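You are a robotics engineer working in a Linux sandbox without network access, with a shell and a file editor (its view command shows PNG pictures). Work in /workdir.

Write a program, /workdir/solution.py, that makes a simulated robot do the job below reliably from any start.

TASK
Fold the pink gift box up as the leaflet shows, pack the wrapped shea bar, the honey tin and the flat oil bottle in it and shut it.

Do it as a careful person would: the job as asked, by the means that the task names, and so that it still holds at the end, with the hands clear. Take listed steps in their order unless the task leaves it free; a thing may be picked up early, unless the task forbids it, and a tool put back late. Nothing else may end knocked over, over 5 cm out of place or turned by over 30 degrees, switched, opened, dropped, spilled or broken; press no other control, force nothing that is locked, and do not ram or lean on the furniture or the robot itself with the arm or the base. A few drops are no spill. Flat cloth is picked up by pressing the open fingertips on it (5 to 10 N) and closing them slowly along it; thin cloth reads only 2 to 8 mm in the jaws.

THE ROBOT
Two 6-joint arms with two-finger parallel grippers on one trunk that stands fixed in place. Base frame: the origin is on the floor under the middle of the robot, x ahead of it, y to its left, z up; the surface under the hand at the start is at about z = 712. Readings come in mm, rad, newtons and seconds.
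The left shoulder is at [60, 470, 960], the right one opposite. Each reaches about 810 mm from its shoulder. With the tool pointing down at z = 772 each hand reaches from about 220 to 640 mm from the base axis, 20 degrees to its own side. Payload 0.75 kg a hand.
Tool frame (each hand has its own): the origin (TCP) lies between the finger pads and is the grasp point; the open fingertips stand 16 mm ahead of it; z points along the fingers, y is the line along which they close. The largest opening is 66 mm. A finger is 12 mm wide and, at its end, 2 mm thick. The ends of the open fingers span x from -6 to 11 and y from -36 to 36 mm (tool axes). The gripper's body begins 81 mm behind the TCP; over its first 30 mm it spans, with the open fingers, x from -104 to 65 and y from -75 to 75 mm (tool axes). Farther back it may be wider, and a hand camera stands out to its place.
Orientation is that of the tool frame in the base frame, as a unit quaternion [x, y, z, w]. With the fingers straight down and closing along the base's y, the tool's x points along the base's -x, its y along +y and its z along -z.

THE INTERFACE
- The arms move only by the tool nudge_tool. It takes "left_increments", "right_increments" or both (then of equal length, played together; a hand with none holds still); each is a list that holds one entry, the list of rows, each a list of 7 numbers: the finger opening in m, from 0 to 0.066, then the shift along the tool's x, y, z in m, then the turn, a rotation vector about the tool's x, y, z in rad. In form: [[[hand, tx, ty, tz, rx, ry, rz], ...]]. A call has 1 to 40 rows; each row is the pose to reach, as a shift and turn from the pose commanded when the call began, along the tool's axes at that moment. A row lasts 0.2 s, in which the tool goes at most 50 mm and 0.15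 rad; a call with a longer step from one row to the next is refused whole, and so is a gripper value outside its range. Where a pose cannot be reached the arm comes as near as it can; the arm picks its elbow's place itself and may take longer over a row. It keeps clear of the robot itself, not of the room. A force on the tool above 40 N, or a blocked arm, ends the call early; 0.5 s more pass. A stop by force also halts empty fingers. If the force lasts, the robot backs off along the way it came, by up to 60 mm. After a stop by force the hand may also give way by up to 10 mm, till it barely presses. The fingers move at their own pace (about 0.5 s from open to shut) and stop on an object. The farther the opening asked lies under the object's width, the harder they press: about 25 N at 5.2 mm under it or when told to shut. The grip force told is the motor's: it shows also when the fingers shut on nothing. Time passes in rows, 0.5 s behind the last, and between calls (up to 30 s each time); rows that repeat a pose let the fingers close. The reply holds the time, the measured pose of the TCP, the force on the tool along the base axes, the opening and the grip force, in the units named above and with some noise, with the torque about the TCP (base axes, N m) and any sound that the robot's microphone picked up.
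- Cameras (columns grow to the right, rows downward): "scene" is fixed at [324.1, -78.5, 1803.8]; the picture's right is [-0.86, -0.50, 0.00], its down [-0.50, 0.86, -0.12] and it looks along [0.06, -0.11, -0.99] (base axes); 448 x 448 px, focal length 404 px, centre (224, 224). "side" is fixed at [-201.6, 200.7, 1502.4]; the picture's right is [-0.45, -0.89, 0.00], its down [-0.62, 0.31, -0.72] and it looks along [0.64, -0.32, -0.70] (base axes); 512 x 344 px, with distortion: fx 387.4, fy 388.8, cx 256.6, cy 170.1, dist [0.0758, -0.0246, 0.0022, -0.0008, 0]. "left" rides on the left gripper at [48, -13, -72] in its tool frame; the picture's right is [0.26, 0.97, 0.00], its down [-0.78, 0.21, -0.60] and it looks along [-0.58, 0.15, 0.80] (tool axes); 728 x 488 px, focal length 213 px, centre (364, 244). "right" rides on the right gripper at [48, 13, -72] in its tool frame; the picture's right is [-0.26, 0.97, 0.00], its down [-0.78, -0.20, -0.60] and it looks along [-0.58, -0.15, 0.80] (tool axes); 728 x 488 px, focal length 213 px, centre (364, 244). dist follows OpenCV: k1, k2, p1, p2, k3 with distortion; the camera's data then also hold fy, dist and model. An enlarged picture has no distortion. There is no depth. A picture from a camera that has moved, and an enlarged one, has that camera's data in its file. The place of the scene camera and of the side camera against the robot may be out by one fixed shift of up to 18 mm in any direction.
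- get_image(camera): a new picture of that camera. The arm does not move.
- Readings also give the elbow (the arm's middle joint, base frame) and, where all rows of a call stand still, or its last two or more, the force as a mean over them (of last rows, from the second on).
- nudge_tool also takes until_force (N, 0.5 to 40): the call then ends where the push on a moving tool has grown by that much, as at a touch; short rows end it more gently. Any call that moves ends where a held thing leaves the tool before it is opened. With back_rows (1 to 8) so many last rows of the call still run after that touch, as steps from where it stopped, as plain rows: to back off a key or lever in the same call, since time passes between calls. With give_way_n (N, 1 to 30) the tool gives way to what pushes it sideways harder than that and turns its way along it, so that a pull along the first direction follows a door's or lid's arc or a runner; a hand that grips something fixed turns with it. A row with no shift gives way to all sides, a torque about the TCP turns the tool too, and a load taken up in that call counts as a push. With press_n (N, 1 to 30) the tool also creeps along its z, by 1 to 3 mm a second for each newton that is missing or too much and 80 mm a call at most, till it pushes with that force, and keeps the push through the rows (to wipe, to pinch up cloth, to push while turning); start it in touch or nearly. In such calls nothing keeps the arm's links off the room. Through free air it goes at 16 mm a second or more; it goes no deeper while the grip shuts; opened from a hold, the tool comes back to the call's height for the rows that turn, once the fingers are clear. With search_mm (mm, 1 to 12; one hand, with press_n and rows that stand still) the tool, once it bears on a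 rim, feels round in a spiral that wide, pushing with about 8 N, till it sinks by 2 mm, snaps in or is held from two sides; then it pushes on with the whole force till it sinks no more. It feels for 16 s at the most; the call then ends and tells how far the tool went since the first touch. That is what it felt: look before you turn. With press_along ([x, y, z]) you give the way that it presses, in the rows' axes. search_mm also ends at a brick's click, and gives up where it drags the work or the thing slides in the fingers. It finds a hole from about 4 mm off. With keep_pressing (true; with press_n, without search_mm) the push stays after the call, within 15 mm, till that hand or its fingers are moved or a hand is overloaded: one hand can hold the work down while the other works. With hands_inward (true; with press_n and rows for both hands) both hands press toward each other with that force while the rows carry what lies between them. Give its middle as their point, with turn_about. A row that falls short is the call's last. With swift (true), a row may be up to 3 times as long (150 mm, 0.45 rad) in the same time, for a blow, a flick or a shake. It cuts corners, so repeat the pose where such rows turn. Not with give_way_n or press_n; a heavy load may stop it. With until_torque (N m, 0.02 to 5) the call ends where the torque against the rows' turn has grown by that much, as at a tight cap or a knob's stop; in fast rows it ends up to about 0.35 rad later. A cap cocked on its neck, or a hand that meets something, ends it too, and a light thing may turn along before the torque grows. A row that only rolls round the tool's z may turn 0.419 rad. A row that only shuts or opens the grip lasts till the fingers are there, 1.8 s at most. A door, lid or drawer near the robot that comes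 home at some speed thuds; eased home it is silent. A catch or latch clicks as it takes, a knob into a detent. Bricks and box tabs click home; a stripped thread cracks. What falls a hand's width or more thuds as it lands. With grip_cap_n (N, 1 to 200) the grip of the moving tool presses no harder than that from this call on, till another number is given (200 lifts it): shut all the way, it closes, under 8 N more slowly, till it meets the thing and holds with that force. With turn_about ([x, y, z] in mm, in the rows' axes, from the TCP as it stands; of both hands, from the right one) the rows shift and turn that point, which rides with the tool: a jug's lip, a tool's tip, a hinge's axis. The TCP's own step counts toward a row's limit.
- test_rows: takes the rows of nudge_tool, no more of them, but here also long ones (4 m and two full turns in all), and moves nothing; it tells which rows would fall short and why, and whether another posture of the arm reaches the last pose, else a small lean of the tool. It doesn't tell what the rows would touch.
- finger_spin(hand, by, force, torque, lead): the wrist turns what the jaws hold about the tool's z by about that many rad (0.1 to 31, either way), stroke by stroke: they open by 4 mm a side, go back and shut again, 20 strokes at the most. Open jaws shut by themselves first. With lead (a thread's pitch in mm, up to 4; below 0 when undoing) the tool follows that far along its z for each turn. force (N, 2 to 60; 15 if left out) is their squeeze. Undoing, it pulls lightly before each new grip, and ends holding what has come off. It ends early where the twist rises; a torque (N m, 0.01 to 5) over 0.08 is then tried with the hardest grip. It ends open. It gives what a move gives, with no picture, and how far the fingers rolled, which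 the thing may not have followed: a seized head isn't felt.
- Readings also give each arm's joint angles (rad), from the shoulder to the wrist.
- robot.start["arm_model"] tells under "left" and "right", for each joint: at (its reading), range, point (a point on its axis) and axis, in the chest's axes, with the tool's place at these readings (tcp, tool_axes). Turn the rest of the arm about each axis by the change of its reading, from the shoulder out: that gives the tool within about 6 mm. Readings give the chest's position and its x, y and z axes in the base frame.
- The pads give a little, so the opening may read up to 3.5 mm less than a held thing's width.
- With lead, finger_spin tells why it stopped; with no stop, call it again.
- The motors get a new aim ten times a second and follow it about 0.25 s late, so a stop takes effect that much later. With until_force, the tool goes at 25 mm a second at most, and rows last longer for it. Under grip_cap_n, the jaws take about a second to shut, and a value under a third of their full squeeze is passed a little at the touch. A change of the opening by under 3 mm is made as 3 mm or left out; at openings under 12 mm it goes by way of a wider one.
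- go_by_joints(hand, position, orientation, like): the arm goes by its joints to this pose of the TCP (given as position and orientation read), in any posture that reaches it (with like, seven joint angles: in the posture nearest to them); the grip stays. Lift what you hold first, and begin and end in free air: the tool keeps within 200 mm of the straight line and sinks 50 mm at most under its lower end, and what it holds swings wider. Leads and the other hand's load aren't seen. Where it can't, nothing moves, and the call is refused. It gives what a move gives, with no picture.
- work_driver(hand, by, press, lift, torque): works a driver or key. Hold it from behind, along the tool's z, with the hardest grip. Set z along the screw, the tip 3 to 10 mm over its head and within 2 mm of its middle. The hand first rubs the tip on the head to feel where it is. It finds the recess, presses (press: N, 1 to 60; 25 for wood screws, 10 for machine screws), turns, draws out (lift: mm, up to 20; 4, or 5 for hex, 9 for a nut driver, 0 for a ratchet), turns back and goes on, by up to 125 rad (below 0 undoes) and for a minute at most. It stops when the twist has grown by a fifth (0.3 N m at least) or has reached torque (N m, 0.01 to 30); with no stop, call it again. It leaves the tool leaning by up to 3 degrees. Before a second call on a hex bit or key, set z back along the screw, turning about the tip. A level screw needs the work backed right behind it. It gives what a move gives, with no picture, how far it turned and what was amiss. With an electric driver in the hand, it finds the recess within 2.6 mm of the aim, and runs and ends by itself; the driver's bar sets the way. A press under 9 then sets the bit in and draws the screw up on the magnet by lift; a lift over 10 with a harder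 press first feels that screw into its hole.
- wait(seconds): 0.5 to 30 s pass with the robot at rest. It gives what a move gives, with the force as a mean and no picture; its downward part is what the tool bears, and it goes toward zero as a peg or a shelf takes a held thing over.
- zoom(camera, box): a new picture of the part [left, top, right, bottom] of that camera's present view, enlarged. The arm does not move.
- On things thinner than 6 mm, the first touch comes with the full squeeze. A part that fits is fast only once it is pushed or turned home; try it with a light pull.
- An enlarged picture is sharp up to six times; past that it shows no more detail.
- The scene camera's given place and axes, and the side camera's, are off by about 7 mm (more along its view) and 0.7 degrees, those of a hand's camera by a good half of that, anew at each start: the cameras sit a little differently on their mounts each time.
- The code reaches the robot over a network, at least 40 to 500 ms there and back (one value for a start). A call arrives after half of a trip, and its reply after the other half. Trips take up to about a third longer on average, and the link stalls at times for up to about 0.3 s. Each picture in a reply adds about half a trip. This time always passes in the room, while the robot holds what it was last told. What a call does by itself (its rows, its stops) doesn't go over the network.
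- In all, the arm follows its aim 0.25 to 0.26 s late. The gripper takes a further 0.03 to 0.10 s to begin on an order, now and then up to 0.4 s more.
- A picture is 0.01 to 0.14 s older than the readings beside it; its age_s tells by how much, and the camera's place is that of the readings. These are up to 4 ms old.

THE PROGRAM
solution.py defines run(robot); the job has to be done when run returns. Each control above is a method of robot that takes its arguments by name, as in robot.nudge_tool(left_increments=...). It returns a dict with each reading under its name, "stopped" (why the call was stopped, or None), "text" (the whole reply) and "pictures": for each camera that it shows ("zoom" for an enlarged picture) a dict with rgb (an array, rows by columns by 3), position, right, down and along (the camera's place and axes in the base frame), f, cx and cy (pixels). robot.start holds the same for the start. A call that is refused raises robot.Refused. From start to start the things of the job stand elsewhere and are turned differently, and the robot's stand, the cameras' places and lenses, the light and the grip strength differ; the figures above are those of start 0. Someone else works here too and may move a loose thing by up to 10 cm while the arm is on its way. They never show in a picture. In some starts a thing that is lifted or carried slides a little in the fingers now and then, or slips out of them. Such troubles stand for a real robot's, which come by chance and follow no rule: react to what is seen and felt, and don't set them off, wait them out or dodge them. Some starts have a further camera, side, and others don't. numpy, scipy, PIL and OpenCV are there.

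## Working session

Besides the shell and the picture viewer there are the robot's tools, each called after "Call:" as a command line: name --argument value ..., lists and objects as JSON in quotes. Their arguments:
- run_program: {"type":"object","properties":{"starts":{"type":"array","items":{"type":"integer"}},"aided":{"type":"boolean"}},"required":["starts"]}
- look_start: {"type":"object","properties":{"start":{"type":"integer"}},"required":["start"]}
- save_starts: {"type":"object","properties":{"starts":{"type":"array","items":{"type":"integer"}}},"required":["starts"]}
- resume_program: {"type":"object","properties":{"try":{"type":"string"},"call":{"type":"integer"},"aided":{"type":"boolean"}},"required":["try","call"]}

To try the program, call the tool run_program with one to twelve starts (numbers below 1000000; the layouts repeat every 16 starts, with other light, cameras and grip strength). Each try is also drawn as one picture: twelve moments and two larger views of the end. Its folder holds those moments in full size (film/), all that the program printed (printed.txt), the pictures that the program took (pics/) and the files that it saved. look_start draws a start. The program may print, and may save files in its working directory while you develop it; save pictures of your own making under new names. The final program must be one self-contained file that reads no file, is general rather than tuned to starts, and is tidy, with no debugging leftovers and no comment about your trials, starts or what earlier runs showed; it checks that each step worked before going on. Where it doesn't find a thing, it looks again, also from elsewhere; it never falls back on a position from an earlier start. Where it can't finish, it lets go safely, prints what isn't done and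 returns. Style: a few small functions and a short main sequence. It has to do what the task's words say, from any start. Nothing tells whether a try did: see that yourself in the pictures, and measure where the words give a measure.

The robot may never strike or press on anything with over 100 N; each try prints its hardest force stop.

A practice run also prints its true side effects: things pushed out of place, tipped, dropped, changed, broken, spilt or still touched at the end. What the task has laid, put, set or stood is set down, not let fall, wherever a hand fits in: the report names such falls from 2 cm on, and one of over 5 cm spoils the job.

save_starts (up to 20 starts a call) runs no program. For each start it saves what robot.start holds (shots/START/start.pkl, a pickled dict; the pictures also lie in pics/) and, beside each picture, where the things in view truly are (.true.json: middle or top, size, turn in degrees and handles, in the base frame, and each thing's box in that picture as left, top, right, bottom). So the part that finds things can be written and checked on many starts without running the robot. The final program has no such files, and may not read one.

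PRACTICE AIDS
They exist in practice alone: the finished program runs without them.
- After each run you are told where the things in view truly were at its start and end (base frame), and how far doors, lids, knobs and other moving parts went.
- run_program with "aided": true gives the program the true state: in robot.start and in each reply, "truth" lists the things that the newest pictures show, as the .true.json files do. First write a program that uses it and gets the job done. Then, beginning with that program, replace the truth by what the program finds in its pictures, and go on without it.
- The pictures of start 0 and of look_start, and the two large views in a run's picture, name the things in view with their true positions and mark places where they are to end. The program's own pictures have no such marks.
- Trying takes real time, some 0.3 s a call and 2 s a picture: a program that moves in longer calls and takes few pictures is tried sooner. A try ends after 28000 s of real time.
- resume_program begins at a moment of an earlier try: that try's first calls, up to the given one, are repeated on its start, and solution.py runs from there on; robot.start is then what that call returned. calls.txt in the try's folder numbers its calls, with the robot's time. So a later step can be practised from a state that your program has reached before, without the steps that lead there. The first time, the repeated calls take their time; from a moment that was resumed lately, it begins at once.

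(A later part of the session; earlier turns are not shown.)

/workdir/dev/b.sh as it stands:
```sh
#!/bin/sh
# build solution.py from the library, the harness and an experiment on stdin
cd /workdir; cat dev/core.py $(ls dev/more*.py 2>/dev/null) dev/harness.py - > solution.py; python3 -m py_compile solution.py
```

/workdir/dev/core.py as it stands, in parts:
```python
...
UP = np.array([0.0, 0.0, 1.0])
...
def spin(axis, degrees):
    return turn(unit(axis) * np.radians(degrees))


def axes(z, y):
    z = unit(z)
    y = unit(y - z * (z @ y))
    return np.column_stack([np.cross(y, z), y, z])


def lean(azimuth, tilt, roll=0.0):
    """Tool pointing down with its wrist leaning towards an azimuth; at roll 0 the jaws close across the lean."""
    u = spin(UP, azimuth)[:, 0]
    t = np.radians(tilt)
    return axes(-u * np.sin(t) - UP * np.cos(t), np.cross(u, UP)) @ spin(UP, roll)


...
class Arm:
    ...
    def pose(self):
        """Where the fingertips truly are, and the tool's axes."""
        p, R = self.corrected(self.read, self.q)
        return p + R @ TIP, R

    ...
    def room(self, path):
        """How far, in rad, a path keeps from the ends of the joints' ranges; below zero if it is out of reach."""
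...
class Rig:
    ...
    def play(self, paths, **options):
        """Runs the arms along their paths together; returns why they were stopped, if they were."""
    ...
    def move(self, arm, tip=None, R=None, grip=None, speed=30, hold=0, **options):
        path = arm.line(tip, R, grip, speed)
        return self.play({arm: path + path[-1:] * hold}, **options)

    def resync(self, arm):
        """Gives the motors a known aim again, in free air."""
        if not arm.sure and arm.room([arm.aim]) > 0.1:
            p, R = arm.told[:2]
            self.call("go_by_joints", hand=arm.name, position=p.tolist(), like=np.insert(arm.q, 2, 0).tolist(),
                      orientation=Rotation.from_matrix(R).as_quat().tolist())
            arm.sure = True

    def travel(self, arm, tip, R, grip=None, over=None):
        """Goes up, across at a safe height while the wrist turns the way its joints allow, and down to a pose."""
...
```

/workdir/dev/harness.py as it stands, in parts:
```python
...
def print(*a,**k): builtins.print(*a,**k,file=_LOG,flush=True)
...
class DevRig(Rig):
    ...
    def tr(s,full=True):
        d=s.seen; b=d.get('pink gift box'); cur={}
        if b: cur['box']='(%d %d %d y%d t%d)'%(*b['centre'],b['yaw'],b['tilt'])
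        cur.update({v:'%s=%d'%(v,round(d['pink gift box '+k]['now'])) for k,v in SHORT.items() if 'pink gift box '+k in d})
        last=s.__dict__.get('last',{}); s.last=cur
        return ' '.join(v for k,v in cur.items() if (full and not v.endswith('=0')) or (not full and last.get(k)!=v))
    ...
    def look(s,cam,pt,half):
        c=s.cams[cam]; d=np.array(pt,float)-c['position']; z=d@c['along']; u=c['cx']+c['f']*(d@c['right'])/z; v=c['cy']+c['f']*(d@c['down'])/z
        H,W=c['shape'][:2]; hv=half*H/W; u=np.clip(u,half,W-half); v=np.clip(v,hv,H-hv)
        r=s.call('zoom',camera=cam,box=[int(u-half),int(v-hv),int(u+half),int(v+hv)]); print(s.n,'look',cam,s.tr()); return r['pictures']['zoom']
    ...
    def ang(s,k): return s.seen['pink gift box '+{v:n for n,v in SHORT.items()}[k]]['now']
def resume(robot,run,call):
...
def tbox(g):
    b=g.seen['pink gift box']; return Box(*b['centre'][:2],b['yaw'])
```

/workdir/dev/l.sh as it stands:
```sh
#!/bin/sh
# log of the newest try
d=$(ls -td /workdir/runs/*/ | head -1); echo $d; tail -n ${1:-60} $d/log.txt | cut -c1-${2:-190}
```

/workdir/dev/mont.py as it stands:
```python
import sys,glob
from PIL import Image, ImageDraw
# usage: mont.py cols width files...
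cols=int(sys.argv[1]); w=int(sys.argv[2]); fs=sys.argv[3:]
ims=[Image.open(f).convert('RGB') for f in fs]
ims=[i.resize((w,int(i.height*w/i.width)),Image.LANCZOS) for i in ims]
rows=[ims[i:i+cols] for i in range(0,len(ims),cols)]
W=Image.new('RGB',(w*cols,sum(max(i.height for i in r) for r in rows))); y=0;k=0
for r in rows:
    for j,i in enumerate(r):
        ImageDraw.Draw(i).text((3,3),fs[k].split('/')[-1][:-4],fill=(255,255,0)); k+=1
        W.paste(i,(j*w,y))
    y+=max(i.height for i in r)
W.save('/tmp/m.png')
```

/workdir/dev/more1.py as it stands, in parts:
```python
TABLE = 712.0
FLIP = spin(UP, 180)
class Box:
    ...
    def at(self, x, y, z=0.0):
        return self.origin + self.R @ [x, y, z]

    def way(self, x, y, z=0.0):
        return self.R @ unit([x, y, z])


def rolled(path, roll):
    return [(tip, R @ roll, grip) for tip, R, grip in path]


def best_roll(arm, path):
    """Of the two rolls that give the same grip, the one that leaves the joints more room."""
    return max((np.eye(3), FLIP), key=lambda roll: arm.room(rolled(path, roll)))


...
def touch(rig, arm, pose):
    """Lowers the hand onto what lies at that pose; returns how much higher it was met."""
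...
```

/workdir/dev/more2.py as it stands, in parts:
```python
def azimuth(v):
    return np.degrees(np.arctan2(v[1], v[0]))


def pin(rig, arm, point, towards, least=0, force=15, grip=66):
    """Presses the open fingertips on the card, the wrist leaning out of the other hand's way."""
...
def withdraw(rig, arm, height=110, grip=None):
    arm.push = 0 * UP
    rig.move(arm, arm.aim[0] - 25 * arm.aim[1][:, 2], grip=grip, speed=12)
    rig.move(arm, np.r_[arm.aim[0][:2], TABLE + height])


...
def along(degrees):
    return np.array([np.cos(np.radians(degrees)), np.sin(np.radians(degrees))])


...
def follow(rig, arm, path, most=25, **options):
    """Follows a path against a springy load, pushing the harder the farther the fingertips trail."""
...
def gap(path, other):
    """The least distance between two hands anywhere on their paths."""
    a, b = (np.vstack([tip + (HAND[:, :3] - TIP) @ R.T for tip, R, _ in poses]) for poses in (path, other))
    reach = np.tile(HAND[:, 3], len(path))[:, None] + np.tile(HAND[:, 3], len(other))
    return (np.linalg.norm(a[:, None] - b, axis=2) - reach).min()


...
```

Call:
resume_program --try "047_start15" --call 369 --aided true

```text
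start 15: the program ran to its end; ended at 958 s after 23 calls; force stops 0; side effects: kit box is still touched; picture: runs/049_start15/film.png
truly, at the start (base frame, mm): pink gift box middle [432.0, -93.0, 713.0], turned 178.0 degrees; wrapped shea bar middle [586.0, 116.0, 722.0], turned -154.0 degrees; pink gift box inside top [432.0, -94.0, 715.0], turned 178.0 degrees; honey tin middle [274.0, 125.0, 722.0], turned -2.0 degrees; flat oil bottle middle [470.0, 131.0, 721.0], turned 162.0 degrees; pink gift box right side middle [321.0, -88.0, 713.0], turned to 0.0 degrees (shut 90.0, open 0.0); pink gift box right front ear middle [325.0, 9.0, 713.0], turned to -0.0 degrees (shut 90.0, open 0.0); pink gift box right back ear middle [317.0, -183.0, 713.0], turned to 0.0 degrees (shut 90.0, open 0.0); pink gift box front wall middle [436.0, 3.0, 713.0], turned to -0.0 degrees (shut 90.0, open 0.0); pink gift box back wall middle [428.0, -188.0, 713.0], turned to -0.0 degrees (shut 90.0, open 0.0); pink gift box wall top middle [437.0, 30.0, 713.0], turned to -0.0 degrees (shut 90.0, open 0.0); pink gift box inner wall middle [438.0, 57.0, 713.0], turned to 0.0 degrees (shut 90.0, open 0.0); pink gift box right lid wing middle [324.0, -278.0, 713.0], turned to 0.0 degrees (shut 90.0, open 0.0); pink gift box left side middle [542.0, -97.0, 713.0], turned to 0.0 degrees (shut 90.0, open 0.0); blue dish middle [396.0, 270.0, 719.0], turned 0.0 degrees; pink gift box lid middle [424.0, -279.0, 713.0], turned to -0.0 degrees (shut 90.0, open 0.0)
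truly, at the end (base frame, mm): pink gift box middle [352.0, -28.0, 713.0], turned 179.0 degrees; wrapped shea bar middle [586.0, 116.0, 722.0], turned -154.0 degrees; pink gift box inside top [352.0, -30.0, 715.0], turned 179.0 degrees; honey tin middle [248.0, 143.0, 722.0], turned 26.0 degrees; flat oil bottle middle [472.0, 148.0, 721.0], turned 145.0 degrees; pink gift box inner wall middle [353.0, 36.0, 738.0], turned to 92.8 degrees (shut 90.0, open 0.0); pink gift box front wall middle [354.0, 44.0, 738.0], turned to 89.4 degrees (shut 90.0, open 0.0); pink gift box wall top middle [353.0, 40.0, 762.0], turned to 86.3 degrees (shut 90.0, open 0.0); pink gift box left front ear middle [411.0, 39.0, 738.0], turned to 89.6 degrees (shut 90.0, open 0.0); pink gift box right front ear middle [296.0, 41.0, 738.0], turned to 89.6 degrees (shut 90.0, open 0.0); pink gift box left side middle [439.0, -30.0, 738.0], turned to 89.0 degrees (shut 90.0, open 0.0); pink gift box right side middle [265.0, -26.0, 738.0], turned to 89.0 degrees (shut 90.0, open 0.0); pink gift box left back ear middle [410.0, -100.0, 738.0], turned to 85.7 degrees (shut 90.0, open 0.0); pink gift box right back ear middle [290.0, -97.0, 738.0], turned to 85.2 degrees (shut 90.0, open 0.0); pink gift box back wall middle [350.0, -120.0, 726.0], turned to 31.5 degrees (shut 90.0, open 0.0); pink gift box lid middle [348.0, -198.0, 773.0], turned to -0.7 degrees (shut 90.0, open 0.0)
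truly, parts that move: pink gift box right side turns from 90 (shut) to 0 (open) degrees: 0 at the start, 0 to 89 on the way, 89 at the end; pink gift box right front ear turns from 90 (shut) to 0 (open) degrees: -0 at the start, -0 to 89.6 on the way, 89.6 at the end; pink gift box right back ear turns from 90 (shut) to 0 (open) degrees: 0 at the start, 0 to 85.2 on the way, 85.2 at the end; pink gift box front wall turns from 90 (shut) to 0 (open) degrees: -0 at the start, -0 to 89.4 on the way, 89.4 at the end; pink gift box back wall turns from 90 (shut) to 0 (open) degrees: -0 at the start, -0 to 81.2 on the way, 31.5 at the end; pink gift box wall top turns from 90 (shut) to 0 (open) degrees: -0 at the start, -0 to 86.4 on the way, 86.3 at the end; pink gift box inner wall turns from 90 (shut) to 0 (open) degrees: 0 at the start, 0 to 92.8 on the way, 92.8 at the end; pink gift box right lid wing turns from 90 (shut) to 0 (open) degrees: 0 at the start, 0 to 161 on the way, 90.4 at the end
```

```bash
cd /workdir; dev/l.sh 90; d=$(ls -td runs/*/ | head -1); python3 dev/mont.py 2 600 $(ls $d/pics/*_zoom.png | tail -2)
```

```text
/workdir/runs/049_start15/
370 R 918s [ 78.8 200.9  63.7] e [1.6 0.9 0.7] t0.0/-0.0 F [1 0 1] w 65.9 0N  
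371 R 920s [ 77.9 200.6  10.2] e [0.7 0.6 0.2] t-0.2/-0.0 F [-2 -2  1] w 65.9 0N  
372 R 922s [ 77.7 200.7   4.8] e [0.5 0.7 1.8] t-0.1/-0.0 F [-4 -5 13] w 65.5 0N  
373 R 926s [ 52.7 200.6   9.1] e [ 1.7  0.6 -0.6] t29.9/30.0 F [-7 -4 26] w 14.8 0N RW=161 
375 R 931s [ 71.6 199.5  30.8] e [-1.2 -0.5  0.5] t29.5/30.0 F [ 3  2 -3] w 65.5 0N RW=93 
376 R 932s [ 55.4 198.4  81.8] e [-2.4 -1.6  0.5] t29.9/30.0 F [-1  0 -2] w 65.5 0N  
== (351 -29 713 y179 t0) LS=89 RS=89 LFE=90 RFE=90 LBE=85 RBE=85 FW=89 WT=86 IW=93 FLAP=87 LW=86 RW=93
1 0.08999233504996482 -18.705884275040034
-1 -16.74816225848899 -17.82229538319462
377 R 936s [ 81.9 190.6  56.7] e [-0.6  0.9  0.2] t0.1/-0.0 F [0 0 1] w 29.6 0N  
378 R 938s [ 79.8 189.2  21.9] e [-2.7 -0.5  0.4] t-0.3/-0.0 F [0 0 2] w 29.6 0N  
379 R 941s [ 82.4 189.6  21.4] e [-1.1 -1.1 -0.1] t-0.1/-0.0 F [-2 -2  3] w 2.0 20N (352 -28 713 y179 t0) RW=90 
380 R 942s [ 82.8 186.8  36.1] e [-0.7 -0.5  0.3] t-0.1/0.0 F [ 1  0 -5] w 2.0 20N LID=-2 
381 R 944s [ 82.6 173.6  63.5] e [-0.9 -0.1 -0.2] t-0.0/0.0 F [ 2  2 -6] w 2.0 20N (352 -29 713 y179 t0) LID=0 
382 R 945s [ 82.7 155.   87.4] e [-0.8  2.  -1.1] t-0.0/-0.0 F [ 3  2 -9] w 2.0 20N BW=36 
383 R 947s [ 82.2 133.7 104.6] e [-1.3  9.  -2.6] t0.2/-0.0 F [-2 -6  0] w 2.0 20N LBE=86 BW=52 LID=-4 
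384 R 948s [ 81.9  96.  117.5] e [-1.5  4.4  0.7] t-0.0/0.0 F [-2 -6  2] w 2.0 20N (352 -28 713 y179 t0) LBE=88 BW=67 LID=3 
   TEXT ['right hand out of reach, approached as far as the arm can: row 2 (row 2: the arm would meet the other arm; short by 14.0 mm and 0.052 rad)']
385 R 950s [ 81.7  71.3 120. ] e [0. 0. 0.] t-0.3/-0.3 F [-2 -7  3] w 2.0 20N LBE=89 BW=81 LID=-1 
   TEXT ['right hand out of reach, approached as far as the arm can: row 1 (row 1: the arm would meet the other arm; short by 41.0 mm and 0.122 rad)']
386 R 951s [ 81.6  71.1 120. ] e [0. 0. 0.] t-0.3/-0.3 F [-2 -7  4] w 2.0 20N  
387 look side (352 -28 713 y179 t0) LS=89 RS=89 LFE=90 RFE=90 LBE=89 RBE=85 FW=89 WT=86 IW=93 BW=81 LID=-1 FLAP=87 LW=86 RW=90
   TEXT ['right hand out of reach, approached as far as the arm can: row 1 (row 1: the arm would meet the other arm; short by 32.0 mm and 0.122 rad)']
388 R 953s [ 81.6  70.8 120. ] e [0. 0. 0.] t-0.3/-0.3 F [-2 -6  4] w 2.0 20N  
389 R 954s [ 84.5  66.1 118.1] e [ 2.9 -4.7 -1.9] t-0.5/-0.3 F [ 0 -3  0] w 20.3 0N LBE=86 BW=32 
   TEXT ['the left forearm leant on something, up to 9 N']
390 R 956s [ 87.   70.6 130.2] e [  5.3   3.8 -14.5] t0.7/-0.3 F [-2 -7 -9] w 20.3 0N  
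   TEXT ['the left forearm leant on something, up to 8 N']
391 R 958s [ 85.2  60.7 223. ] e [ 3.5 -6.1 -7. ] t-0.2/-0.3 F [ 1  0 -1] w 20.3 0N  
== (352 -28 713 y179 t0) LS=89 RS=89 LFE=90 RFE=90 LBE=86 RBE=85 FW=89 WT=86 IW=93 BW=32 LID=-1 FLAP=87 LW=86 RW=90
392 look side (352 -28 713 y179 t0) LS=89 RS=89 LFE=90 RFE=90 LBE=86 RBE=85 FW=89 WT=86 IW=93 BW=32 LID=-1 FLAP=87 LW=86 RW=90
```

View /tmp/m.png

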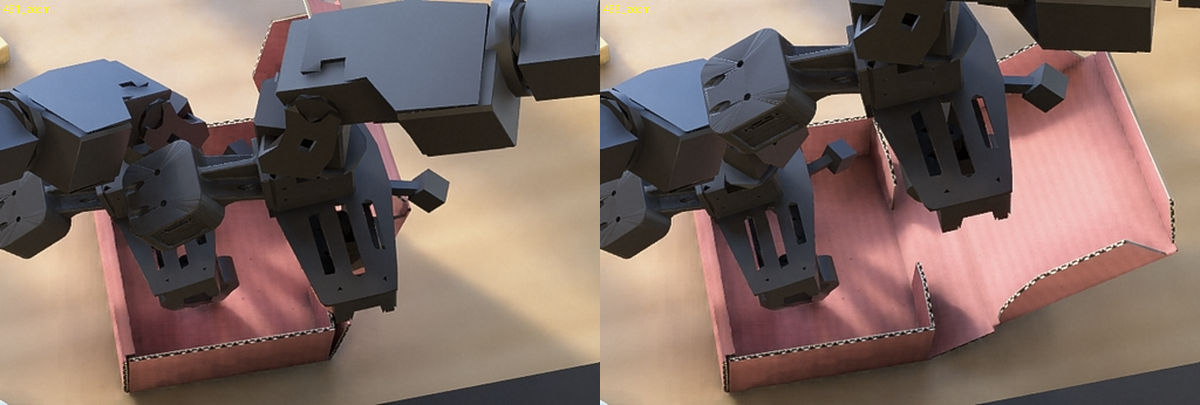

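```bash
cd /workdir; dev/b.sh <<'E'
def lid_point(b,wall,lid,r,off=1.5,x=0):
    y,z=48.1*along(wall)+r*along(wall+lid)+off*along(wall+lid-90)
    return b.at(x,71.6+y,1.5+z)
def run(robot):
    g=resume(robot,'049_start15',376)
    L,R=g.left,g.right
    b=tbox(g); withdraw(g,L,70); pin(g,L,b.at(0,-20,3),b.way(0,-1),least=25)
    b=tbox(g)
    def wing(sx,wall,lid,t,grip=0): return lid_point(b,wall,lid,70,-20,82.5*sx),spin(b.way(1,0),t)@axes(-UP,b.way(1,0)),grip
    c=[]
    for sx in (1,-1):
      for t0,t1 in((-40,0),(-30,10),(-40,-10),(-20,-10)):
        for k,roll in enumerate((np.eye(3),FLIP)):
            path=rolled([wing(sx,90*f,15*f*f,t0+(t1-t0)*f) for f in np.linspace(0,1,14)],roll)
            print(sx,t0,t1,k,'%.2f %.0f'%(R.room(path),gap(path,[L.aim]))); c.append((min(R.room(path)*300,gap(path,[L.aim])),len(c),path))
    path=max(c)[2]; print(max(c)[:2])
    g.travel(R,path[0][0]+35*UP,path[0][1],30,over=TABLE+100)
    g.move(R,path[0][0],speed=12,hold=1)
    g.play({R:path[:1]*3},grip_cap_n=20)
    follow(g,R,path+path[-1:]*2,most=8)
    R.push=0*UP
    g.play({R:path[:5:-1]})
    g.move(R,grip=20,hold=2)
    withdraw(g,R,200)
    print('==',g.tr())
    withdraw(g,L,90)
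    b=tbox(g); out=b.way(0,-1)
    M=spin(np.cross(out,UP),-35)@axes(-UP,out)
    def vee(y,z,w): return b.at(0,y,z)+M[:,1]*w/2,M,w
    roll=best_roll(L,[vee(-65,52,14)])
    p,M1,w=rolled([vee(-66,52,14)],roll)[0]
    g.travel(L,p+25*UP,M1,w); touch(g,L,(p,M1,w)); L.push=-10*UP; g.move(L,hold=1)
    M=lean(azimuth(b.way(0,1)),35,180)
    be=g.ang('BW')
    pts=[lid_point(b,*s) for s in ((be-12,0,150),(be-10,0,108),(50,3,90),(70,18,70),(85,40,70))]
    g.travel(R,pts[0],M,66,over=TABLE+180)
    for p in pts[1:]: g.move(R,p,speed=12)
    print('==',g.tr())
    g.look('side',tbox(g).at(0,40,50),80)
    for s in ((89,55,75),(90,65,78),(90,70,80),(90,75,80),(90,80,80)):
        g.move(R,lid_point(b,*s,off=4),speed=6)
    g.look('side',tbox(g).at(0,0,50),60)
    print('==',g.tr())
E
```

```text
(no output)
```

Call:
resume_program --try "049_start15" --call 376 --aided true

```text
start 15: the program ran to its end; ended at 1026 s after 42 calls; force stops 1, the hardest at 42 N; side effects: kit box front is still touched; kit box inner is still touched; kit box flap is still touched; kit box right dust is still touched; picture: runs/050_start15/film.png
truly, at the start (base frame, mm): pink gift box middle [432.0, -93.0, 713.0], turned 178.0 degrees; wrapped shea bar middle [586.0, 116.0, 722.0], turned -154.0 degrees; pink gift box inside top [432.0, -94.0, 715.0], turned 178.0 degrees; honey tin middle [274.0, 125.0, 722.0], turned -2.0 degrees; flat oil bottle middle [470.0, 131.0, 721.0], turned 162.0 degrees; pink gift box right side middle [321.0, -88.0, 713.0], turned to 0.0 degrees (shut 90.0, open 0.0); pink gift box right front ear middle [325.0, 9.0, 713.0], turned to -0.0 degrees (shut 90.0, open 0.0); pink gift box right back ear middle [317.0,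 -183.0, 713.0], turned to 0.0 degrees (shut 90.0, open 0.0); pink gift box front wall middle [436.0, 3.0, 713.0], turned to -0.0 degrees (shut 90.0, open 0.0); pink gift box back wall middle [428.0, -188.0, 713.0], turned to -0.0 degrees (shut 90.0, open 0.0); pink gift box wall top middle [437.0, 30.0, 713.0], turned to -0.0 degrees (shut 90.0, open 0.0); pink gift box inner wall middle [438.0, 57.0, 713.0], turned to 0.0 degrees (shut 90.0, open 0.0); pink gift box right lid wing middle [324.0, -278.0, 713.0], turned to 0.0 degrees (shut 90.0, open 0.0); pink gift box left side middle [542.0, -97.0, 713.0], turned to 0.0 degrees (shut 90.0, open 0.0); blue dish middle [396.0, 270.0, 719.0], turned 0.0 degrees; pink gift box lid middle [424.0, -279.0, 713.0], turned to -0.0 degrees (shut 90.0, open 0.0)
truly, at the end (base frame, mm): pink gift box middle [413.0, 97.0, 787.0], turned 165.0 degrees; wrapped shea bar middle [586.0, 116.0, 722.0], turned -154.0 degrees; pink gift box inside top [413.0, 98.0, 789.0], turned 165.0 degrees; honey tin middle [248.0, 143.0, 722.0], turned 26.0 degrees; flat oil bottle middle [475.0, 205.0, 721.0], turned 107.0 degrees; pink gift box wall top middle [428.0, 174.0, 758.0], turned to 85.2 degrees (shut 90.0, open 0.0); pink gift box inner wall middle [420.0, 154.0, 747.0], turned to 95.3 degrees (shut 90.0, open 0.0); pink gift box front wall middle [420.0, 157.0, 741.0], turned to 90.5 degrees (shut 90.0, open 0.0); pink gift box lid flap middle [384.0, -9.0, 785.0], turned to 136.5 degrees (shut 90.0, open 0.0); pink gift box left front ear middle [475.0, 141.0, 734.0], turned to 90.0 degrees (shut 90.0, open 0.0); pink gift box lid middle [399.0, 19.0, 828.0], turned to -140.0 degrees (shut 90.0, open 0.0); pink gift box right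 lid wing middle [310.0, 26.0, 847.0], turned to 64.6 degrees (shut 90.0, open 0.0); pink gift box right side middle [338.0, 138.0, 815.0], turned to 89.0 degrees (shut 90.0, open 0.0); blue dish middle [396.0, 270.0, 719.0], turned 0.0 degrees; pink gift box left side middle [503.0, 94.0, 784.0], turned to 89.0 degrees (shut 90.0, open 0.0); pink gift box back wall middle [414.0, 47.0, 868.0], turned to 14.4 degrees (shut 90.0, open 0.0)
truly, parts that move: pink gift box right side turns from 90 (shut) to 0 (open) degrees: 0 at the start, 0 to 89.1 on the way, 89 at the end; pink gift box right front ear turns from 90 (shut) to 0 (open) degrees: -0 at the start, -0 to 90.5 on the way, 90 at the end; pink gift box right back ear turns from 90 (shut) to 0 (open) degrees: 0 at the start, 0 to 85.2 on the way, 85.1 at the end; pink gift box front wall turns from 90 (shut) to 0 (open) degrees: -0 at the start, -0 to 90.7 on the way, 90.5 at the end; pink gift box back wall turns from 90 (shut) to 0 (open) degrees: -0 at the start, -0 to 90.7 on the way, 14.4 at the end; pink gift box wall top turns from 90 (shut) to 0 (open) degrees: -0 at the start, -0 to 87.1 on the way, 85.2 at the end; pink gift box inner wall turns from 90 (shut) to 0 (open) degrees: 0 at the start, 0 to 95.3 on the way, 95.3 at the end; pink gift box right lid wing turns from 90 (shut) to 0 (open) degrees: 0 at the start, 0 to 161 on the way, 64.6 at the end
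```

```bash
cd /workdir; dev/l.sh 90; d=$(ls -td runs/*/ | head -1); python3 dev/mont.py 2 600 $(ls $d/pics/*_zoom.png | tail -2)
```

```text
/workdir/runs/050_start15/
377 L 934s [-4.2 -5.  31.1] e [0.6 0.6 1.7] t-0.1/0.0 F [ 3 -5 -2] w 65.9 0N  
378 L 936s [-4.3 -6.6 71.7] e [ 0.5 -1.1  1.7] t0.1/0.0 F [ 0 -1 -2] w 65.9 0N  
379 L 939s [ -0.4 -21.8  27. ] e [-0.4 -1.8 -1. ] t0.1/0.0 F [-3  4  2] w 65.9 0N  
380 L 940s [ -2.4 -18.3  13.1] e [-2.4  1.7  3.1] t-0.3/0.0 F [-3  2  4] w 65.9 0N (351 -29 714 y179 t0) 
381 L 942s [ -3.4 -15.5   9.4] e [-3.4  3.5  6.4] t-0.6/0.0 F [-2  1  9] w 65.9 0N (351 -28 717 y179 t3) 
382 L 943s [ -3.1 -15.7   7.8] e [-1.3  0.4 -1.6] t-0.5/0.0 F [ 3 -6 15] w 65.9 0N (349 -25 715 y178 t2) 
1 -40 0 0 0.02 35
1 -40 0 1 0.02 52
1 -30 10 0 0.03 20
1 -30 10 1 0.03 46
1 -40 -10 0 0.02 52
1 -40 -10 1 0.02 58
1 -20 -10 0 0.03 52
1 -20 -10 1 0.03 58
-1 -40 0 0 0.33 34
-1 -40 0 1 0.35 50
-1 -30 10 0 0.16 20
-1 -30 10 1 0.19 44
-1 -40 -10 0 0.44 52
-1 -40 -10 1 0.43 56
-1 -20 -10 0 0.36 52
-1 -20 -10 1 0.36 56
(np.float64(56.26064979845124), 15)
383 R 950s [-82.5 193.4  56.6] e [0.1 1.7 0.1] t0.2/0.0 F [1 0 1] w 29.6 0N (349 -23 715 y178 t1) 
384 R 952s [-81.9 193.3  21.4] e [ 0.7  1.6 -0.1] t-0.2/0.0 F [-2 -2  2] w 29.6 0N  
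385 R 955s [-83.1 192.7  21.7] e [-0.5 -0.   0.2] t0.3/0.0 F [-1  0  1] w 2.0 20N (349 -22 715 y178 t1) LID=-1 LW=90 
386 R 956s [-82.7 190.7  33.2] e [-0.1  1.3 -2.5] t-0.1/0.0 F [ 1  0 -5] w 2.0 20N LID=-4 
387 R 958s [-82.4 179.8  60.1] e [ 0.2  2.5 -2.8] t-0.1/0.0 F [ 2  0 -6] w 2.0 20N (349 -22 715 y178 t2) LID=1 
388 R 959s [-82.8 163.3  83.9] e [-0.2  5.1 -2.9] t-0.1/0.0 F [ 0 -3 -6] w 2.0 20N LID=0 
389 R 961s [-82.3 144.1 102.7] e [-3.   8.8 -2.7] t-0.1/0.0 F [-3 -9 -3] w 2.0 21N (350 -21 715 y179 t2) LBE=87 BW=60 LID=-28 LW=88 
390 R 962s [-84.  116.1 112.7] e [-4.2  9.9 -4. ] t-0.3/0.0 F [ -2 -10  -6] w 2.0 20N (350 -20 717 y179 t3) LBE=90 BW=90 LID=-57 FLAP=86 
391 R 964s [-86.1 104.3 118.1] e [-14.9  22.   -1.1] t0.6/0.0 F [  0 -14  -1] w 2.7 19N (355 -15 715 y-178 t2) LBE=93 BW=91 LID=-49 LW=84 
392 R 967s [-53.9  28.8 121.2] e [ 16.7 -27.3   9.2] t1.0/0.0 F [-1 -1  0] w 0.0 26N (356 -11 713 y-176 t0) LBE=86 BW=36 LID=-26 LW=86 stopped in row 2 (right hand): the held thing left the 
393 R 969s [-59.  164.4  95.8] e [ 0.1 -0.2 -1.1] t0.1/0.0 F [ 4  2 -2] w 0.0 26N FLAP=87 
394 R 972s [-59.2 164.5  95.9] e [-0.1 -0.  -1. ] t0.1/0.0 F [0 0 0] w 19.9 0N  
395 R 973s [-57.3 171.9 118.7] e [ 1.1  0.8 -2.3] t-0.1/0.0 F [ 2  2 -3] w 19.9 0N  
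396 R 975s [-59.  171.6 198. ] e [-0.6  0.4 -2. ] t0.1/0.0 F [ 0  0 -2] w 19.9 0N  
== (356 -11 713 y-176 t0) LS=89 RS=89 LFE=90 RFE=90 LBE=86 RBE=85 FW=89 WT=86 IW=93 BW=36 LID=-26 FLAP=87 LW=86 RW=93
397 L 976s [  0.4 -20.2  27.3] e [ 2.3 -0.1 -2.3] t1.2/1.2 F [ 2 -3 -3] w 65.9 0N (356 -10 713 y-176 t0) 
398 L 978s [ -1.2 -18.3  88.1] e [ 0.7  1.8 -1.9] t1.3/1.2 F [ 1  0 -2] w 65.9 0N  
399 L 983s [  1.4 -71.7  87.3] e [ 1.4 -0.  -2.7] t-34.7/-35.0 F [ 3 -3 -1] w 14.4 0N  
401 L 986s [  1.2 -72.   73.6] e [ 1.2 -0.3  0.6] t-34.8/-35.0 F [ 1 -1  2] w 14.4 0N  
402 L 987s [  2.  -73.8  52.4] e [ 2.  -2.1 -2.5] t-34.7/-35.0 F [-1  1  1] w 14.4 0N  
403 L 989s [  2.1 -74.   47.8] e [ 2.1 -2.2 -0.2] t-34.5/-35.0 F [-3  3  9] w 14.8 1N FW=90 
404 L 990s [  1.8 -73.1  47.4] e [ 1.8 -1.3 -0.6] t-34.9/-35.0 F [-4  4 17] w 15.2 3N LFE=91 FW=91 
405 R 993s [  0.1 254.3 178.2] e [ 0.1  0.4 -1.8] t-0.2/0.0 F [ 4  2 -1] w 65.5 0N  
407 R 996s [  0.9 253.5  78.3] e [ 0.9  0.6 -0.8] t0.0/0.0 F [0 0 2] w 65.5 0N (356 -11 713 y-176 t0) 
408 R 998s [ -0.6 219.3  66.3] e [-0.5  7.1 -1. ] t0.1/0.0 F [-3 -6  3] w 65.9 1N BW=79 LID=-70 FLAP=88 
409 R 1000s [ -2.1 195.8 111.5] e [-14.6  29.8   2.1] t1.0/0.0 F [ -6 -23  11] w 65.9 1N (365 -1 713 y-175 t0) LBE=112 WT=87 IW=92 LID=-62 FLAP=87 
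410 R 1002s [  0.3 198.1 115.4] e [-34.2  69.5  -1.2] t1.3/0.0 F [3 0 0] w 65.5 0N (381 30 713 y-173 t0) LFE=90 FW=89 BW=90 LID=-59 stopped in row 6 (right hand): the force on the tool passe
411 R 1005s [ -0.5 202.1 116.2] e [-53.7 113.9   8.6] t2.6/1.3 F [ 2 -1  1] w 65.5 0N (399 48 713 y-172 t0) WT=86 IW=93 stopped in row 8 (right hand): the arm was blocked; the commanded pose
== (399 48 713 y-172 t0) LS=89 RS=89 LFE=90 RFE=90 LBE=112 RBE=85 FW=89 WT=86 IW=93 BW=90 LID=-59 FLAP=87 LW=86 RW=93
412 look side (399 48 713 y-172 t0) LS=89 RS=89 LFE=90 RFE=90 LBE=112 RBE=85 FW=89 WT=86 IW=93 BW=90 LID=-59 FLAP=87 LW=86 RW=93
413 R 1009s [  2.5 210.1 110.1] e [-64.1 134.5  13.1] t4.1/2.6 F [ 1 -2  1] w 65.5 0N (411 61 713 y-171 t0) LID=-62 stopped in row 13 (right hand): the arm was blocked; the commanded pose is
414 R 1013s [  4.8 219.5  98.4] e [-74.1 142.3  12.2] t5.4/4.1 F [ 0 -2  1] w 65.5 0N (422 76 713 y-171 t0) LID=-68 stopped in row 14 (right hand): the arm was blocked; the commanded pose is
415 R 1017s [  8.6 225.8  89.3] e [-80.7 137.6   8.6] t6.8/5.4 F [ 1 -2  1] w 65.1 0N (432 92 714 y-172 t0) WT=85 IW=94 LID=-72 FLAP=89 stopped in row 15 (right hand): the arm was blocked; t
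416 R 1021s [ -1.4 160.5  79.4] e [-53.5  57.    5.3] t6.3/6.8 F [-1 -1  1] w 65.5 0N (420 91 777 y173 t48) FW=90 IW=95 LID=-137 FLAP=123 stopped in row 15 (left hand): the held thing left t
417 R 1025s [ 22.2 118.1  61. ] e [-7.2  6.2 -6.4] t5.0/6.3 F [-1 -6  0] w 65.1 0N (413 97 786 y165 t57) LID=-140 FLAP=136 RW=65 
418 look side (413 97 787 y165 t57) LS=89 RS=89 LFE=90 RFE=90 LBE=112 RBE=85 FW=90 WT=85 IW=95 BW=14 LID=-140 FLAP=136 LW=86 RW=65
== (413 97 787 y165 t57) LS=89 RS=89 LFE=90 RFE=90 LBE=112 RBE=85 FW=90 WT=85 IW=95 BW=14 LID=-140 FLAP=136 LW=86 RW=65
```

View /tmp/m.png

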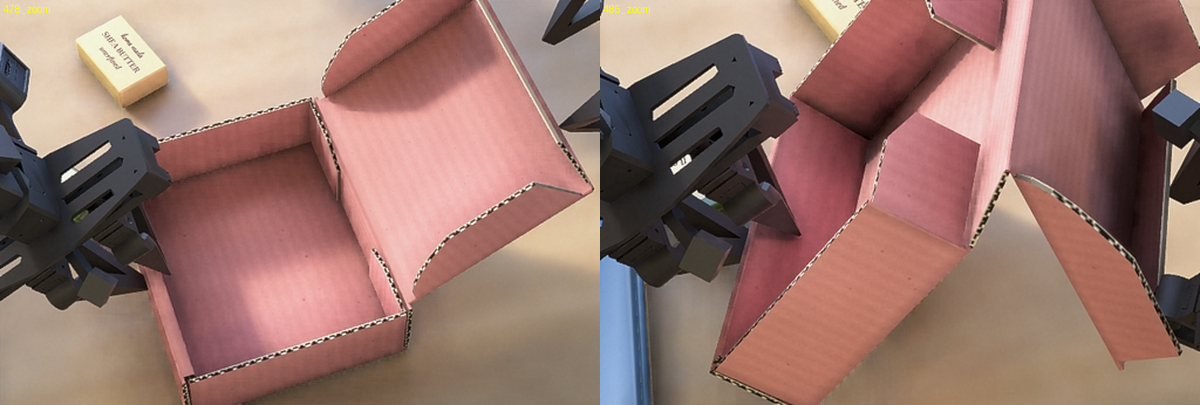

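```bash
cd /workdir; cat > dev/more3.py <<'E'


def lid_point(box, wall, lid, r, off=1.5, x=0):
    y, z = 48.1 * along(wall) + r * along(wall + lid) + off * along(wall + lid - 90)
    return box.at(x, 71.6 + y, 1.5 + z)


def through(stages, steps):
    return [row for a, b in zip(stages, stages[1:]) for row in np.linspace(a, b, steps, endpoint=False)] + [np.array(stages[-1], float)]
E
dev/b.sh <<'E'
def run(robot):
    g=resume(robot,'049_start15',376)
    L,R=g.left,g.right
    b=tbox(g)
    def wing(sx,wall,lid,t,grip=0): return lid_point(b,wall,lid,70,-18,82.5*sx),spin(b.way(1,0),t)@axes(-UP,b.way(1,0)),grip
    c=[]
    for sx in (1,-1):
        for k,roll in enumerate((np.eye(3),FLIP)):
            path=rolled([wing(sx,*s) for s in through([(0,0,-45),(8,16,-21),(25,20,0),(55,16,0),(90,10,-5)],4)],roll)
            print(sx,k,'%.2f %.0f'%(R.room(path),gap(path,[L.aim]))); c.append((min(R.room(path)*300,gap(path,[L.aim])),len(c),path))
    path=max(c)[2]; print(max(c)[:2])
    g.travel(R,path[0][0]-35*path[0][1][:,2],path[0][1],30,over=TABLE+100)
    g.move(R,path[0][0],speed=12,hold=1)
    g.play({R:path[:1]*3},grip_cap_n=10)
    if follow(g,R,path+path[-1:]*2,most=6): return
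    R.push=0*UP
    g.play({R:path[:9:-1]})
    g.move(R,grip=20,hold=2)
    withdraw(g,R,200)
    print('==',g.tr())
    withdraw(g,L,90)
    b=tbox(g); out=b.way(0,-1)
    M=spin(np.cross(out,UP),-35)@axes(-UP,out)
    def vee(y,z,w): return b.at(0,y,z)+M[:,1]*w/2,M,w
    roll=best_roll(L,[vee(-65,52,14)])
    p,M1,w=rolled([vee(-66,52,14)],roll)[0]
    g.travel(L,p+25*UP,M1,w); touch(g,L,(p,M1,w)); L.push=-10*UP; g.move(L,hold=1)
    be=g.ang('BW')+g.ang('LID')
    def push(wall,lid,r,off,t): return lid_point(b,wall,lid,r,off),lean(azimuth(b.way(0,1)),t,180),66
    path=[push(*s) for s in through([(be-14,0,160,6,50),(be-14,0,113,6,50),(45,10,112,6,50),(70,28,108,5,42),(88,50,100,4,35)],4)]
    print([round(R.room([p]),2) for p in path])
    g.travel(R,*path[0],over=TABLE+180)
    for i in range(0,len(path),3):
        if g.play({R:path[i:i+3]}) or np.linalg.norm(R.pose()[0]-R.aim[0])>14: return
    print('==',g.tr())
    g.look('side',tbox(g).at(0,40,50),80)
    for s in ((90,58),(90,65),(90,70),(90,75),(90,80)):
        if g.move(R,*push(*s,97,4,35),speed=6) or np.linalg.norm(R.pose()[0]-R.aim[0])>14: break
    g.look('side',tbox(g).at(0,0,50),60)
    print('==',g.tr())
E
```

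```text
(no output)
```

Call:
resume_program --try "049_start15" --call 376 --aided true

```text
start 15: the program ran to its end; ended at 960 s after 12 calls; force stops 0; side effects: kit box is still touched; picture: runs/051_start15/film.png
truly, at the start (base frame, mm): pink gift box middle [432.0, -93.0, 713.0], turned 178.0 degrees; wrapped shea bar middle [586.0, 116.0, 722.0], turned -154.0 degrees; pink gift box inside top [432.0, -94.0, 715.0], turned 178.0 degrees; honey tin middle [274.0, 125.0, 722.0], turned -2.0 degrees; flat oil bottle middle [470.0, 131.0, 721.0], turned 162.0 degrees; pink gift box right side middle [321.0, -88.0, 713.0], turned to 0.0 degrees (shut 90.0, open 0.0); pink gift box right front ear middle [325.0, 9.0, 713.0], turned to -0.0 degrees (shut 90.0, open 0.0); pink gift box right back ear middle [317.0, -183.0, 713.0], turned to 0.0 degrees (shut 90.0, open 0.0); pink gift box front wall middle [436.0, 3.0, 713.0], turned to -0.0 degrees (shut 90.0, open 0.0); pink gift box back wall middle [428.0, -188.0, 713.0], turned to -0.0 degrees (shut 90.0, open 0.0); pink gift box wall top middle [437.0, 30.0, 713.0], turned to -0.0 degrees (shut 90.0, open 0.0); pink gift box inner wall middle [438.0, 57.0, 713.0], turned to 0.0 degrees (shut 90.0, open 0.0); pink gift box right lid wing middle [324.0, -278.0, 713.0], turned to 0.0 degrees (shut 90.0, open 0.0); pink gift box left side middle [542.0, -97.0, 713.0], turned to 0.0 degrees (shut 90.0, open 0.0); blue dish middle [396.0, 270.0, 719.0], turned 0.0 degrees; pink gift box lid middle [424.0, -279.0, 713.0], turned to -0.0 degrees (shut 90.0, open 0.0)
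truly, at the end (base frame, mm): pink gift box middle [353.0, -28.0, 713.0], turned 180.0 degrees; wrapped shea bar middle [586.0, 116.0, 722.0], turned -154.0 degrees; pink gift box inside top [353.0, -29.0, 715.0], turned 180.0 degrees; honey tin middle [248.0, 143.0, 722.0], turned 26.0 degrees; flat oil bottle middle [472.0, 148.0, 721.0], turned 145.0 degrees; pink gift box inner wall middle [353.0, 37.0, 738.0], turned to 92.8 degrees (shut 90.0, open 0.0); pink gift box front wall middle [353.0, 44.0, 738.0], turned to 89.4 degrees (shut 90.0, open 0.0); pink gift box wall top middle [353.0, 41.0, 762.0], turned to 86.3 degrees (shut 90.0, open 0.0); pink gift box left front ear middle [411.0, 41.0, 738.0], turned to 89.6 degrees (shut 90.0, open 0.0); pink gift box left side middle [440.0, -28.0, 738.0], turned to 89.0 degrees (shut 90.0, open 0.0); pink gift box right side middle [266.0, -27.0, 738.0], turned to 89.0 degrees (shut 90.0, open 0.0); pink gift box left back ear middle [413.0, -98.0, 738.0], turned to 85.7 degrees (shut 90.0, open 0.0); pink gift box back wall middle [353.0, -119.0, 727.0], turned to 33.7 degrees (shut 90.0, open 0.0); pink gift box right back ear middle [293.0, -98.0, 738.0], turned to 85.2 degrees (shut 90.0, open 0.0); pink gift box left lid wing middle [436.0, -199.0, 780.0], turned to 85.3 degrees (shut 90.0, open 0.0); pink gift box lid middle [353.0, -202.0, 762.0], turned to -14.8 degrees (shut 90.0, open 0.0)
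truly, parts that move: pink gift box right side turns from 90 (shut) to 0 (open) degrees: 0 at the start, 0 to 89 on the way, 89 at the end; pink gift box right front ear turns from 90 (shut) to 0 (open) degrees: -0 at the start, -0 to 89.6 on the way, 89.6 at the end; pink gift box right back ear turns from 90 (shut) to 0 (open) degrees: 0 at the start, 0 to 85.2 on the way, 85.2 at the end; pink gift box front wall turns from 90 (shut) to 0 (open) degrees: -0 at the start, -0 to 89.4 on the way, 89.4 at the end; pink gift box back wall turns from 90 (shut) to 0 (open) degrees: -0 at the start, -0 to 90.5 on the way, 33.7 at the end; pink gift box wall top turns from 90 (shut) to 0 (open) degrees: -0 at the start, -0 to 86.4 on the way, 86.3 at the end; pink gift box inner wall turns from 90 (shut) to 0 (open) degrees: 0 at the start, 0 to 92.8 on the way, 92.8 at the end; pink gift box right lid wing turns from 90 (shut) to 0 (open) degrees: 0 at the start, 0 to 93.2 on the way, 93.2 at the end
```

```bash
cd /workdir; dev/l.sh 90; d=$(ls -td runs/*/ | head -1); python3 dev/mont.py 2 600 $(ls $d/pics/*_zoom.png | tail -2)
```

```text
/workdir/runs/051_start15/
1 0 -0.04 24
1 1 0.09 40
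-1 0 0.41 19
-1 1 0.41 36
(np.float64(35.66587611725444), 3)
377 R 941s [-80.4 215.5  45.5] e [1.1 1.  1.3] t-0.0/0.0 F [-2  0  1] w 29.6 0N (352 -29 713 y179 t0) 
378 R 943s [-80.3 188.9  19.8] e [ 1.2 -0.8  0.3] t0.1/0.0 F [-1 -2  2] w 29.6 0N  
379 R 946s [-81.4 187.9  19.6] e [ 0.1 -1.8  0.1] t0.3/0.0 F [-2 -3  4] w 2.3 11N LW=89 
380 R 948s [-81.  186.1  29.5] e [ 0.5 -1.3  1.1] t0.1/0.0 F [-2 -1 -3] w 2.3 11N LID=1 LW=90 
381 R 949s [-81.4 179.9  46.3] e [ 0.1 -0.6  1. ] t-0.2/0.0 F [ 0  0 -2] w 2.3 11N LID=7 
382 R 951s [-81.3 171.6  61.9] e [0.2 0.7 0.3] t-0.1/0.0 F [ 0  1 -4] w 2.3 10N LID=9 
383 R 952s [-81.9 160.9  75.9] e [-0.4  2.  -1.2] t-0.1/0.0 F [-4 -3  1] w 2.3 10N LID=13 LW=89 
384 R 954s [-82.1 146.4  91.1] e [-0.6  4.7 -2.2] t-0.4/0.0 F [-4 -5  0] w 2.3 11N BW=37 LID=9 
385 R 955s [-84.  128.2 105.5] e [-2.5  9.2 -2.4] t-0.6/0.0 F [-7 -9  0] w 2.7 12N (352 -28 713 y179 t0) LBE=87 BW=57 LID=-7 LW=88 
386 R 956s [-85.1  95.7 115.6] e [-3.6  5.2 -1.2] t0.1/0.0 F [-5 -9  1] w 2.3 11N LBE=90 BW=89 LID=-37 LW=87 
387 R 958s [-85.   67.3 119.6] e [-5.5  7.3  1.5] t0.4/0.0 F [ -2 -11   3] w 3.1 13N (353 -28 713 y180 t0) BW=90 LID=-29 
388 R 960s [-65.5  23.3 118.6] e [ 14.3 -20.8   3.2] t0.4/0.0 F [ 0 -1  0] w 0.0 0N LBE=86 BW=34 LW=85 stopped in row 2 (right hand): the held thing left the tool; the commanded pose is now ls: cannot access 'runs/051_start15//pics/*_zoom.png': No such file or directory
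Traceback (most recent call last):
AttributeError: '_idat' object has no attribute 'fileno'

During handling of the above exception, another exception occurred:

Traceback (most recent call last):
  File "/workdir/dev/mont.py", line 14, in <module>
    W.save('/tmp/m.png')
    ~~~~~~^^^^^^^^^^^^^^
ValueError: cannot write empty image
```

View /tmp/m.png

```bash
cd /workdir; dev/b.sh <<'E'
def run(robot):
    g=resume(robot,'049_start15',392)
    L,R=g.left,g.right
    g.travel(R,np.array([350,-300,930.]),lean(-90,30,180),66); g.resync(R)
    withdraw(g,L,90)
    b=tbox(g); out=b.way(0,-1)
    M=spin(np.cross(out,UP),-35)@axes(-UP,out)
    def vee(y,z,w): return b.at(0,y,z)+M[:,1]*w/2,M,w
    roll=best_roll(L,[vee(-65,52,14)])
    p,M1,w=rolled([vee(-66,52,14)],roll)[0]
    g.travel(L,p+25*UP,M1,w); touch(g,L,(p,M1,w)); L.push=-10*UP; g.move(L,hold=1)
    be=g.ang('BW')+g.ang('LID')
    def push(wall,lid,r,off,t): return lid_point(b,wall,lid,r,off),lean(azimuth(b.way(0,1)),t,180),66
    path=[push(*s) for s in through([(be-14,0,160,6,50),(be-14,0,113,6,50),(45,10,112,6,50),(70,28,108,5,42),(88,50,100,4,35)],4)]
    print([float(round(R.room([p]),2)) for p in path])
    g.travel(R,*path[0],over=TABLE+180)
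    for i in range(0,len(path),3):
        if g.play({R:path[i:i+3]}) or np.linalg.norm(R.pose()[0]-R.aim[0])>14: break
    print('==',g.tr())
    g.look('side',tbox(g).at(0,40,50),80)
    for s in ((90,58),(90,65),(90,70),(90,75),(90,80)):
        if np.linalg.norm(R.pose()[0]-R.aim[0])>14 or g.move(R,*push(*s,97,4,35),speed=6): break
    g.look('side',tbox(g).at(0,0,50),60)
    print('==',g.tr())
E
```

```text
(no output)
```

Call:
resume_program --try "049_start15" --call 392 --aided true

```text
start 15: the program ran to its end; ended at 1002 s after 21 calls; force stops 0; side effects: kit box roll is still touched; kit box lid is still touched; kit box flap is still touched; picture: runs/052_start15/film.png
truly, at the start (base frame, mm): pink gift box middle [432.0, -93.0, 713.0], turned 178.0 degrees; wrapped shea bar middle [586.0, 116.0, 722.0], turned -154.0 degrees; pink gift box inside top [432.0, -94.0, 715.0], turned 178.0 degrees; honey tin middle [274.0, 125.0, 722.0], turned -2.0 degrees; flat oil bottle middle [470.0, 131.0, 721.0], turned 162.0 degrees; pink gift box right side middle [321.0, -88.0, 713.0], turned to 0.0 degrees (shut 90.0, open 0.0); pink gift box right front ear middle [325.0, 9.0, 713.0], turned to -0.0 degrees (shut 90.0, open 0.0); pink gift box right back ear middle [317.0, -183.0, 713.0], turned to 0.0 degrees (shut 90.0, open 0.0); pink gift box front wall middle [436.0, 3.0, 713.0], turned to -0.0 degrees (shut 90.0, open 0.0); pink gift box back wall middle [428.0, -188.0, 713.0], turned to -0.0 degrees (shut 90.0, open 0.0); pink gift box wall top middle [437.0, 30.0, 713.0], turned to -0.0 degrees (shut 90.0, open 0.0); pink gift box inner wall middle [438.0, 57.0, 713.0], turned to 0.0 degrees (shut 90.0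, open 0.0); pink gift box right lid wing middle [324.0, -278.0, 713.0], turned to 0.0 degrees (shut 90.0, open 0.0); pink gift box left side middle [542.0, -97.0, 713.0], turned to 0.0 degrees (shut 90.0, open 0.0); blue dish middle [396.0, 270.0, 719.0], turned 0.0 degrees; pink gift box lid middle [424.0, -279.0, 713.0], turned to -0.0 degrees (shut 90.0, open 0.0)
truly, at the end (base frame, mm): pink gift box middle [360.0, -21.0, 713.0], turned 178.0 degrees; wrapped shea bar middle [586.0, 116.0, 722.0], turned -154.0 degrees; pink gift box inside top [359.0, -22.0, 715.0], turned 178.0 degrees; honey tin middle [248.0, 143.0, 722.0], turned 26.0 degrees; flat oil bottle middle [472.0, 148.0, 721.0], turned 145.0 degrees; pink gift box wall top middle [362.0, 48.0, 762.0], turned to 87.3 degrees (shut 90.0, open 0.0); pink gift box lid middle [359.0, -35.0, 797.0], turned to 57.6 degrees (shut 90.0, open 0.0); pink gift box front wall middle [362.0, 51.0, 738.0], turned to 89.3 degrees (shut 90.0, open 0.0); pink gift box inner wall middle [362.0, 44.0, 738.0], turned to 91.9 degrees (shut 90.0, open 0.0); pink gift box lid flap middle [361.0, 37.0, 820.0], turned to 69.1 degrees (shut 90.0, open 0.0); pink gift box left front ear middle [419.0, 46.0, 738.0], turned to 89.6 degrees (shut 90.0, open 0.0); pink gift box right lid wing middle [278.0, -21.0, 783.0], turned to 90.4 degrees (shut 90.0, open 0.0); pink gift box left lid wing middle [442.0, -26.0, 783.0], turned to 86.9 degrees (shut 90.0, open 0.0); pink gift box back wall middle [357.0, -92.0, 738.0], turned to 90.6 degrees (shut 90.0, open 0.0); pink gift box left side middle [446.0, -23.0, 738.0], turned to 89.0 degrees (shut 90.0, open 0.0); pink gift box right side middle [273.0, -18.0, 738.0], turned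 to 89.1 degrees (shut 90.0, open 0.0)
truly, parts that move: pink gift box right side turns from 90 (shut) to 0 (open) degrees: 0 at the start, 0 to 89.1 on the way, 89.1 at the end; pink gift box right front ear turns from 90 (shut) to 0 (open) degrees: -0 at the start, -0 to 90.6 on the way, 89.6 at the end; pink gift box right back ear turns from 90 (shut) to 0 (open) degrees: 0 at the start, 0 to 85.2 on the way, 85.2 at the end; pink gift box front wall turns from 90 (shut) to 0 (open) degrees: -0 at the start, -0 to 90.3 on the way, 89.3 at the end; pink gift box back wall turns from 90 (shut) to 0 (open) degrees: -0 at the start, -0 to 90.6 on the way, 90.6 at the end; pink gift box wall top turns from 90 (shut) to 0 (open) degrees: -0 at the start, -0 to 87.3 on the way, 87.3 at the end; pink gift box inner wall turns from 90 (shut) to 0 (open) degrees: 0 at the start, 0 to 92.8 on the way, 91.9 at the end; pink gift box right lid wing turns from 90 (shut) to 0 (open) degrees: 0 at the start, 0 to 93.2 on the way, 90.4 at the end
```

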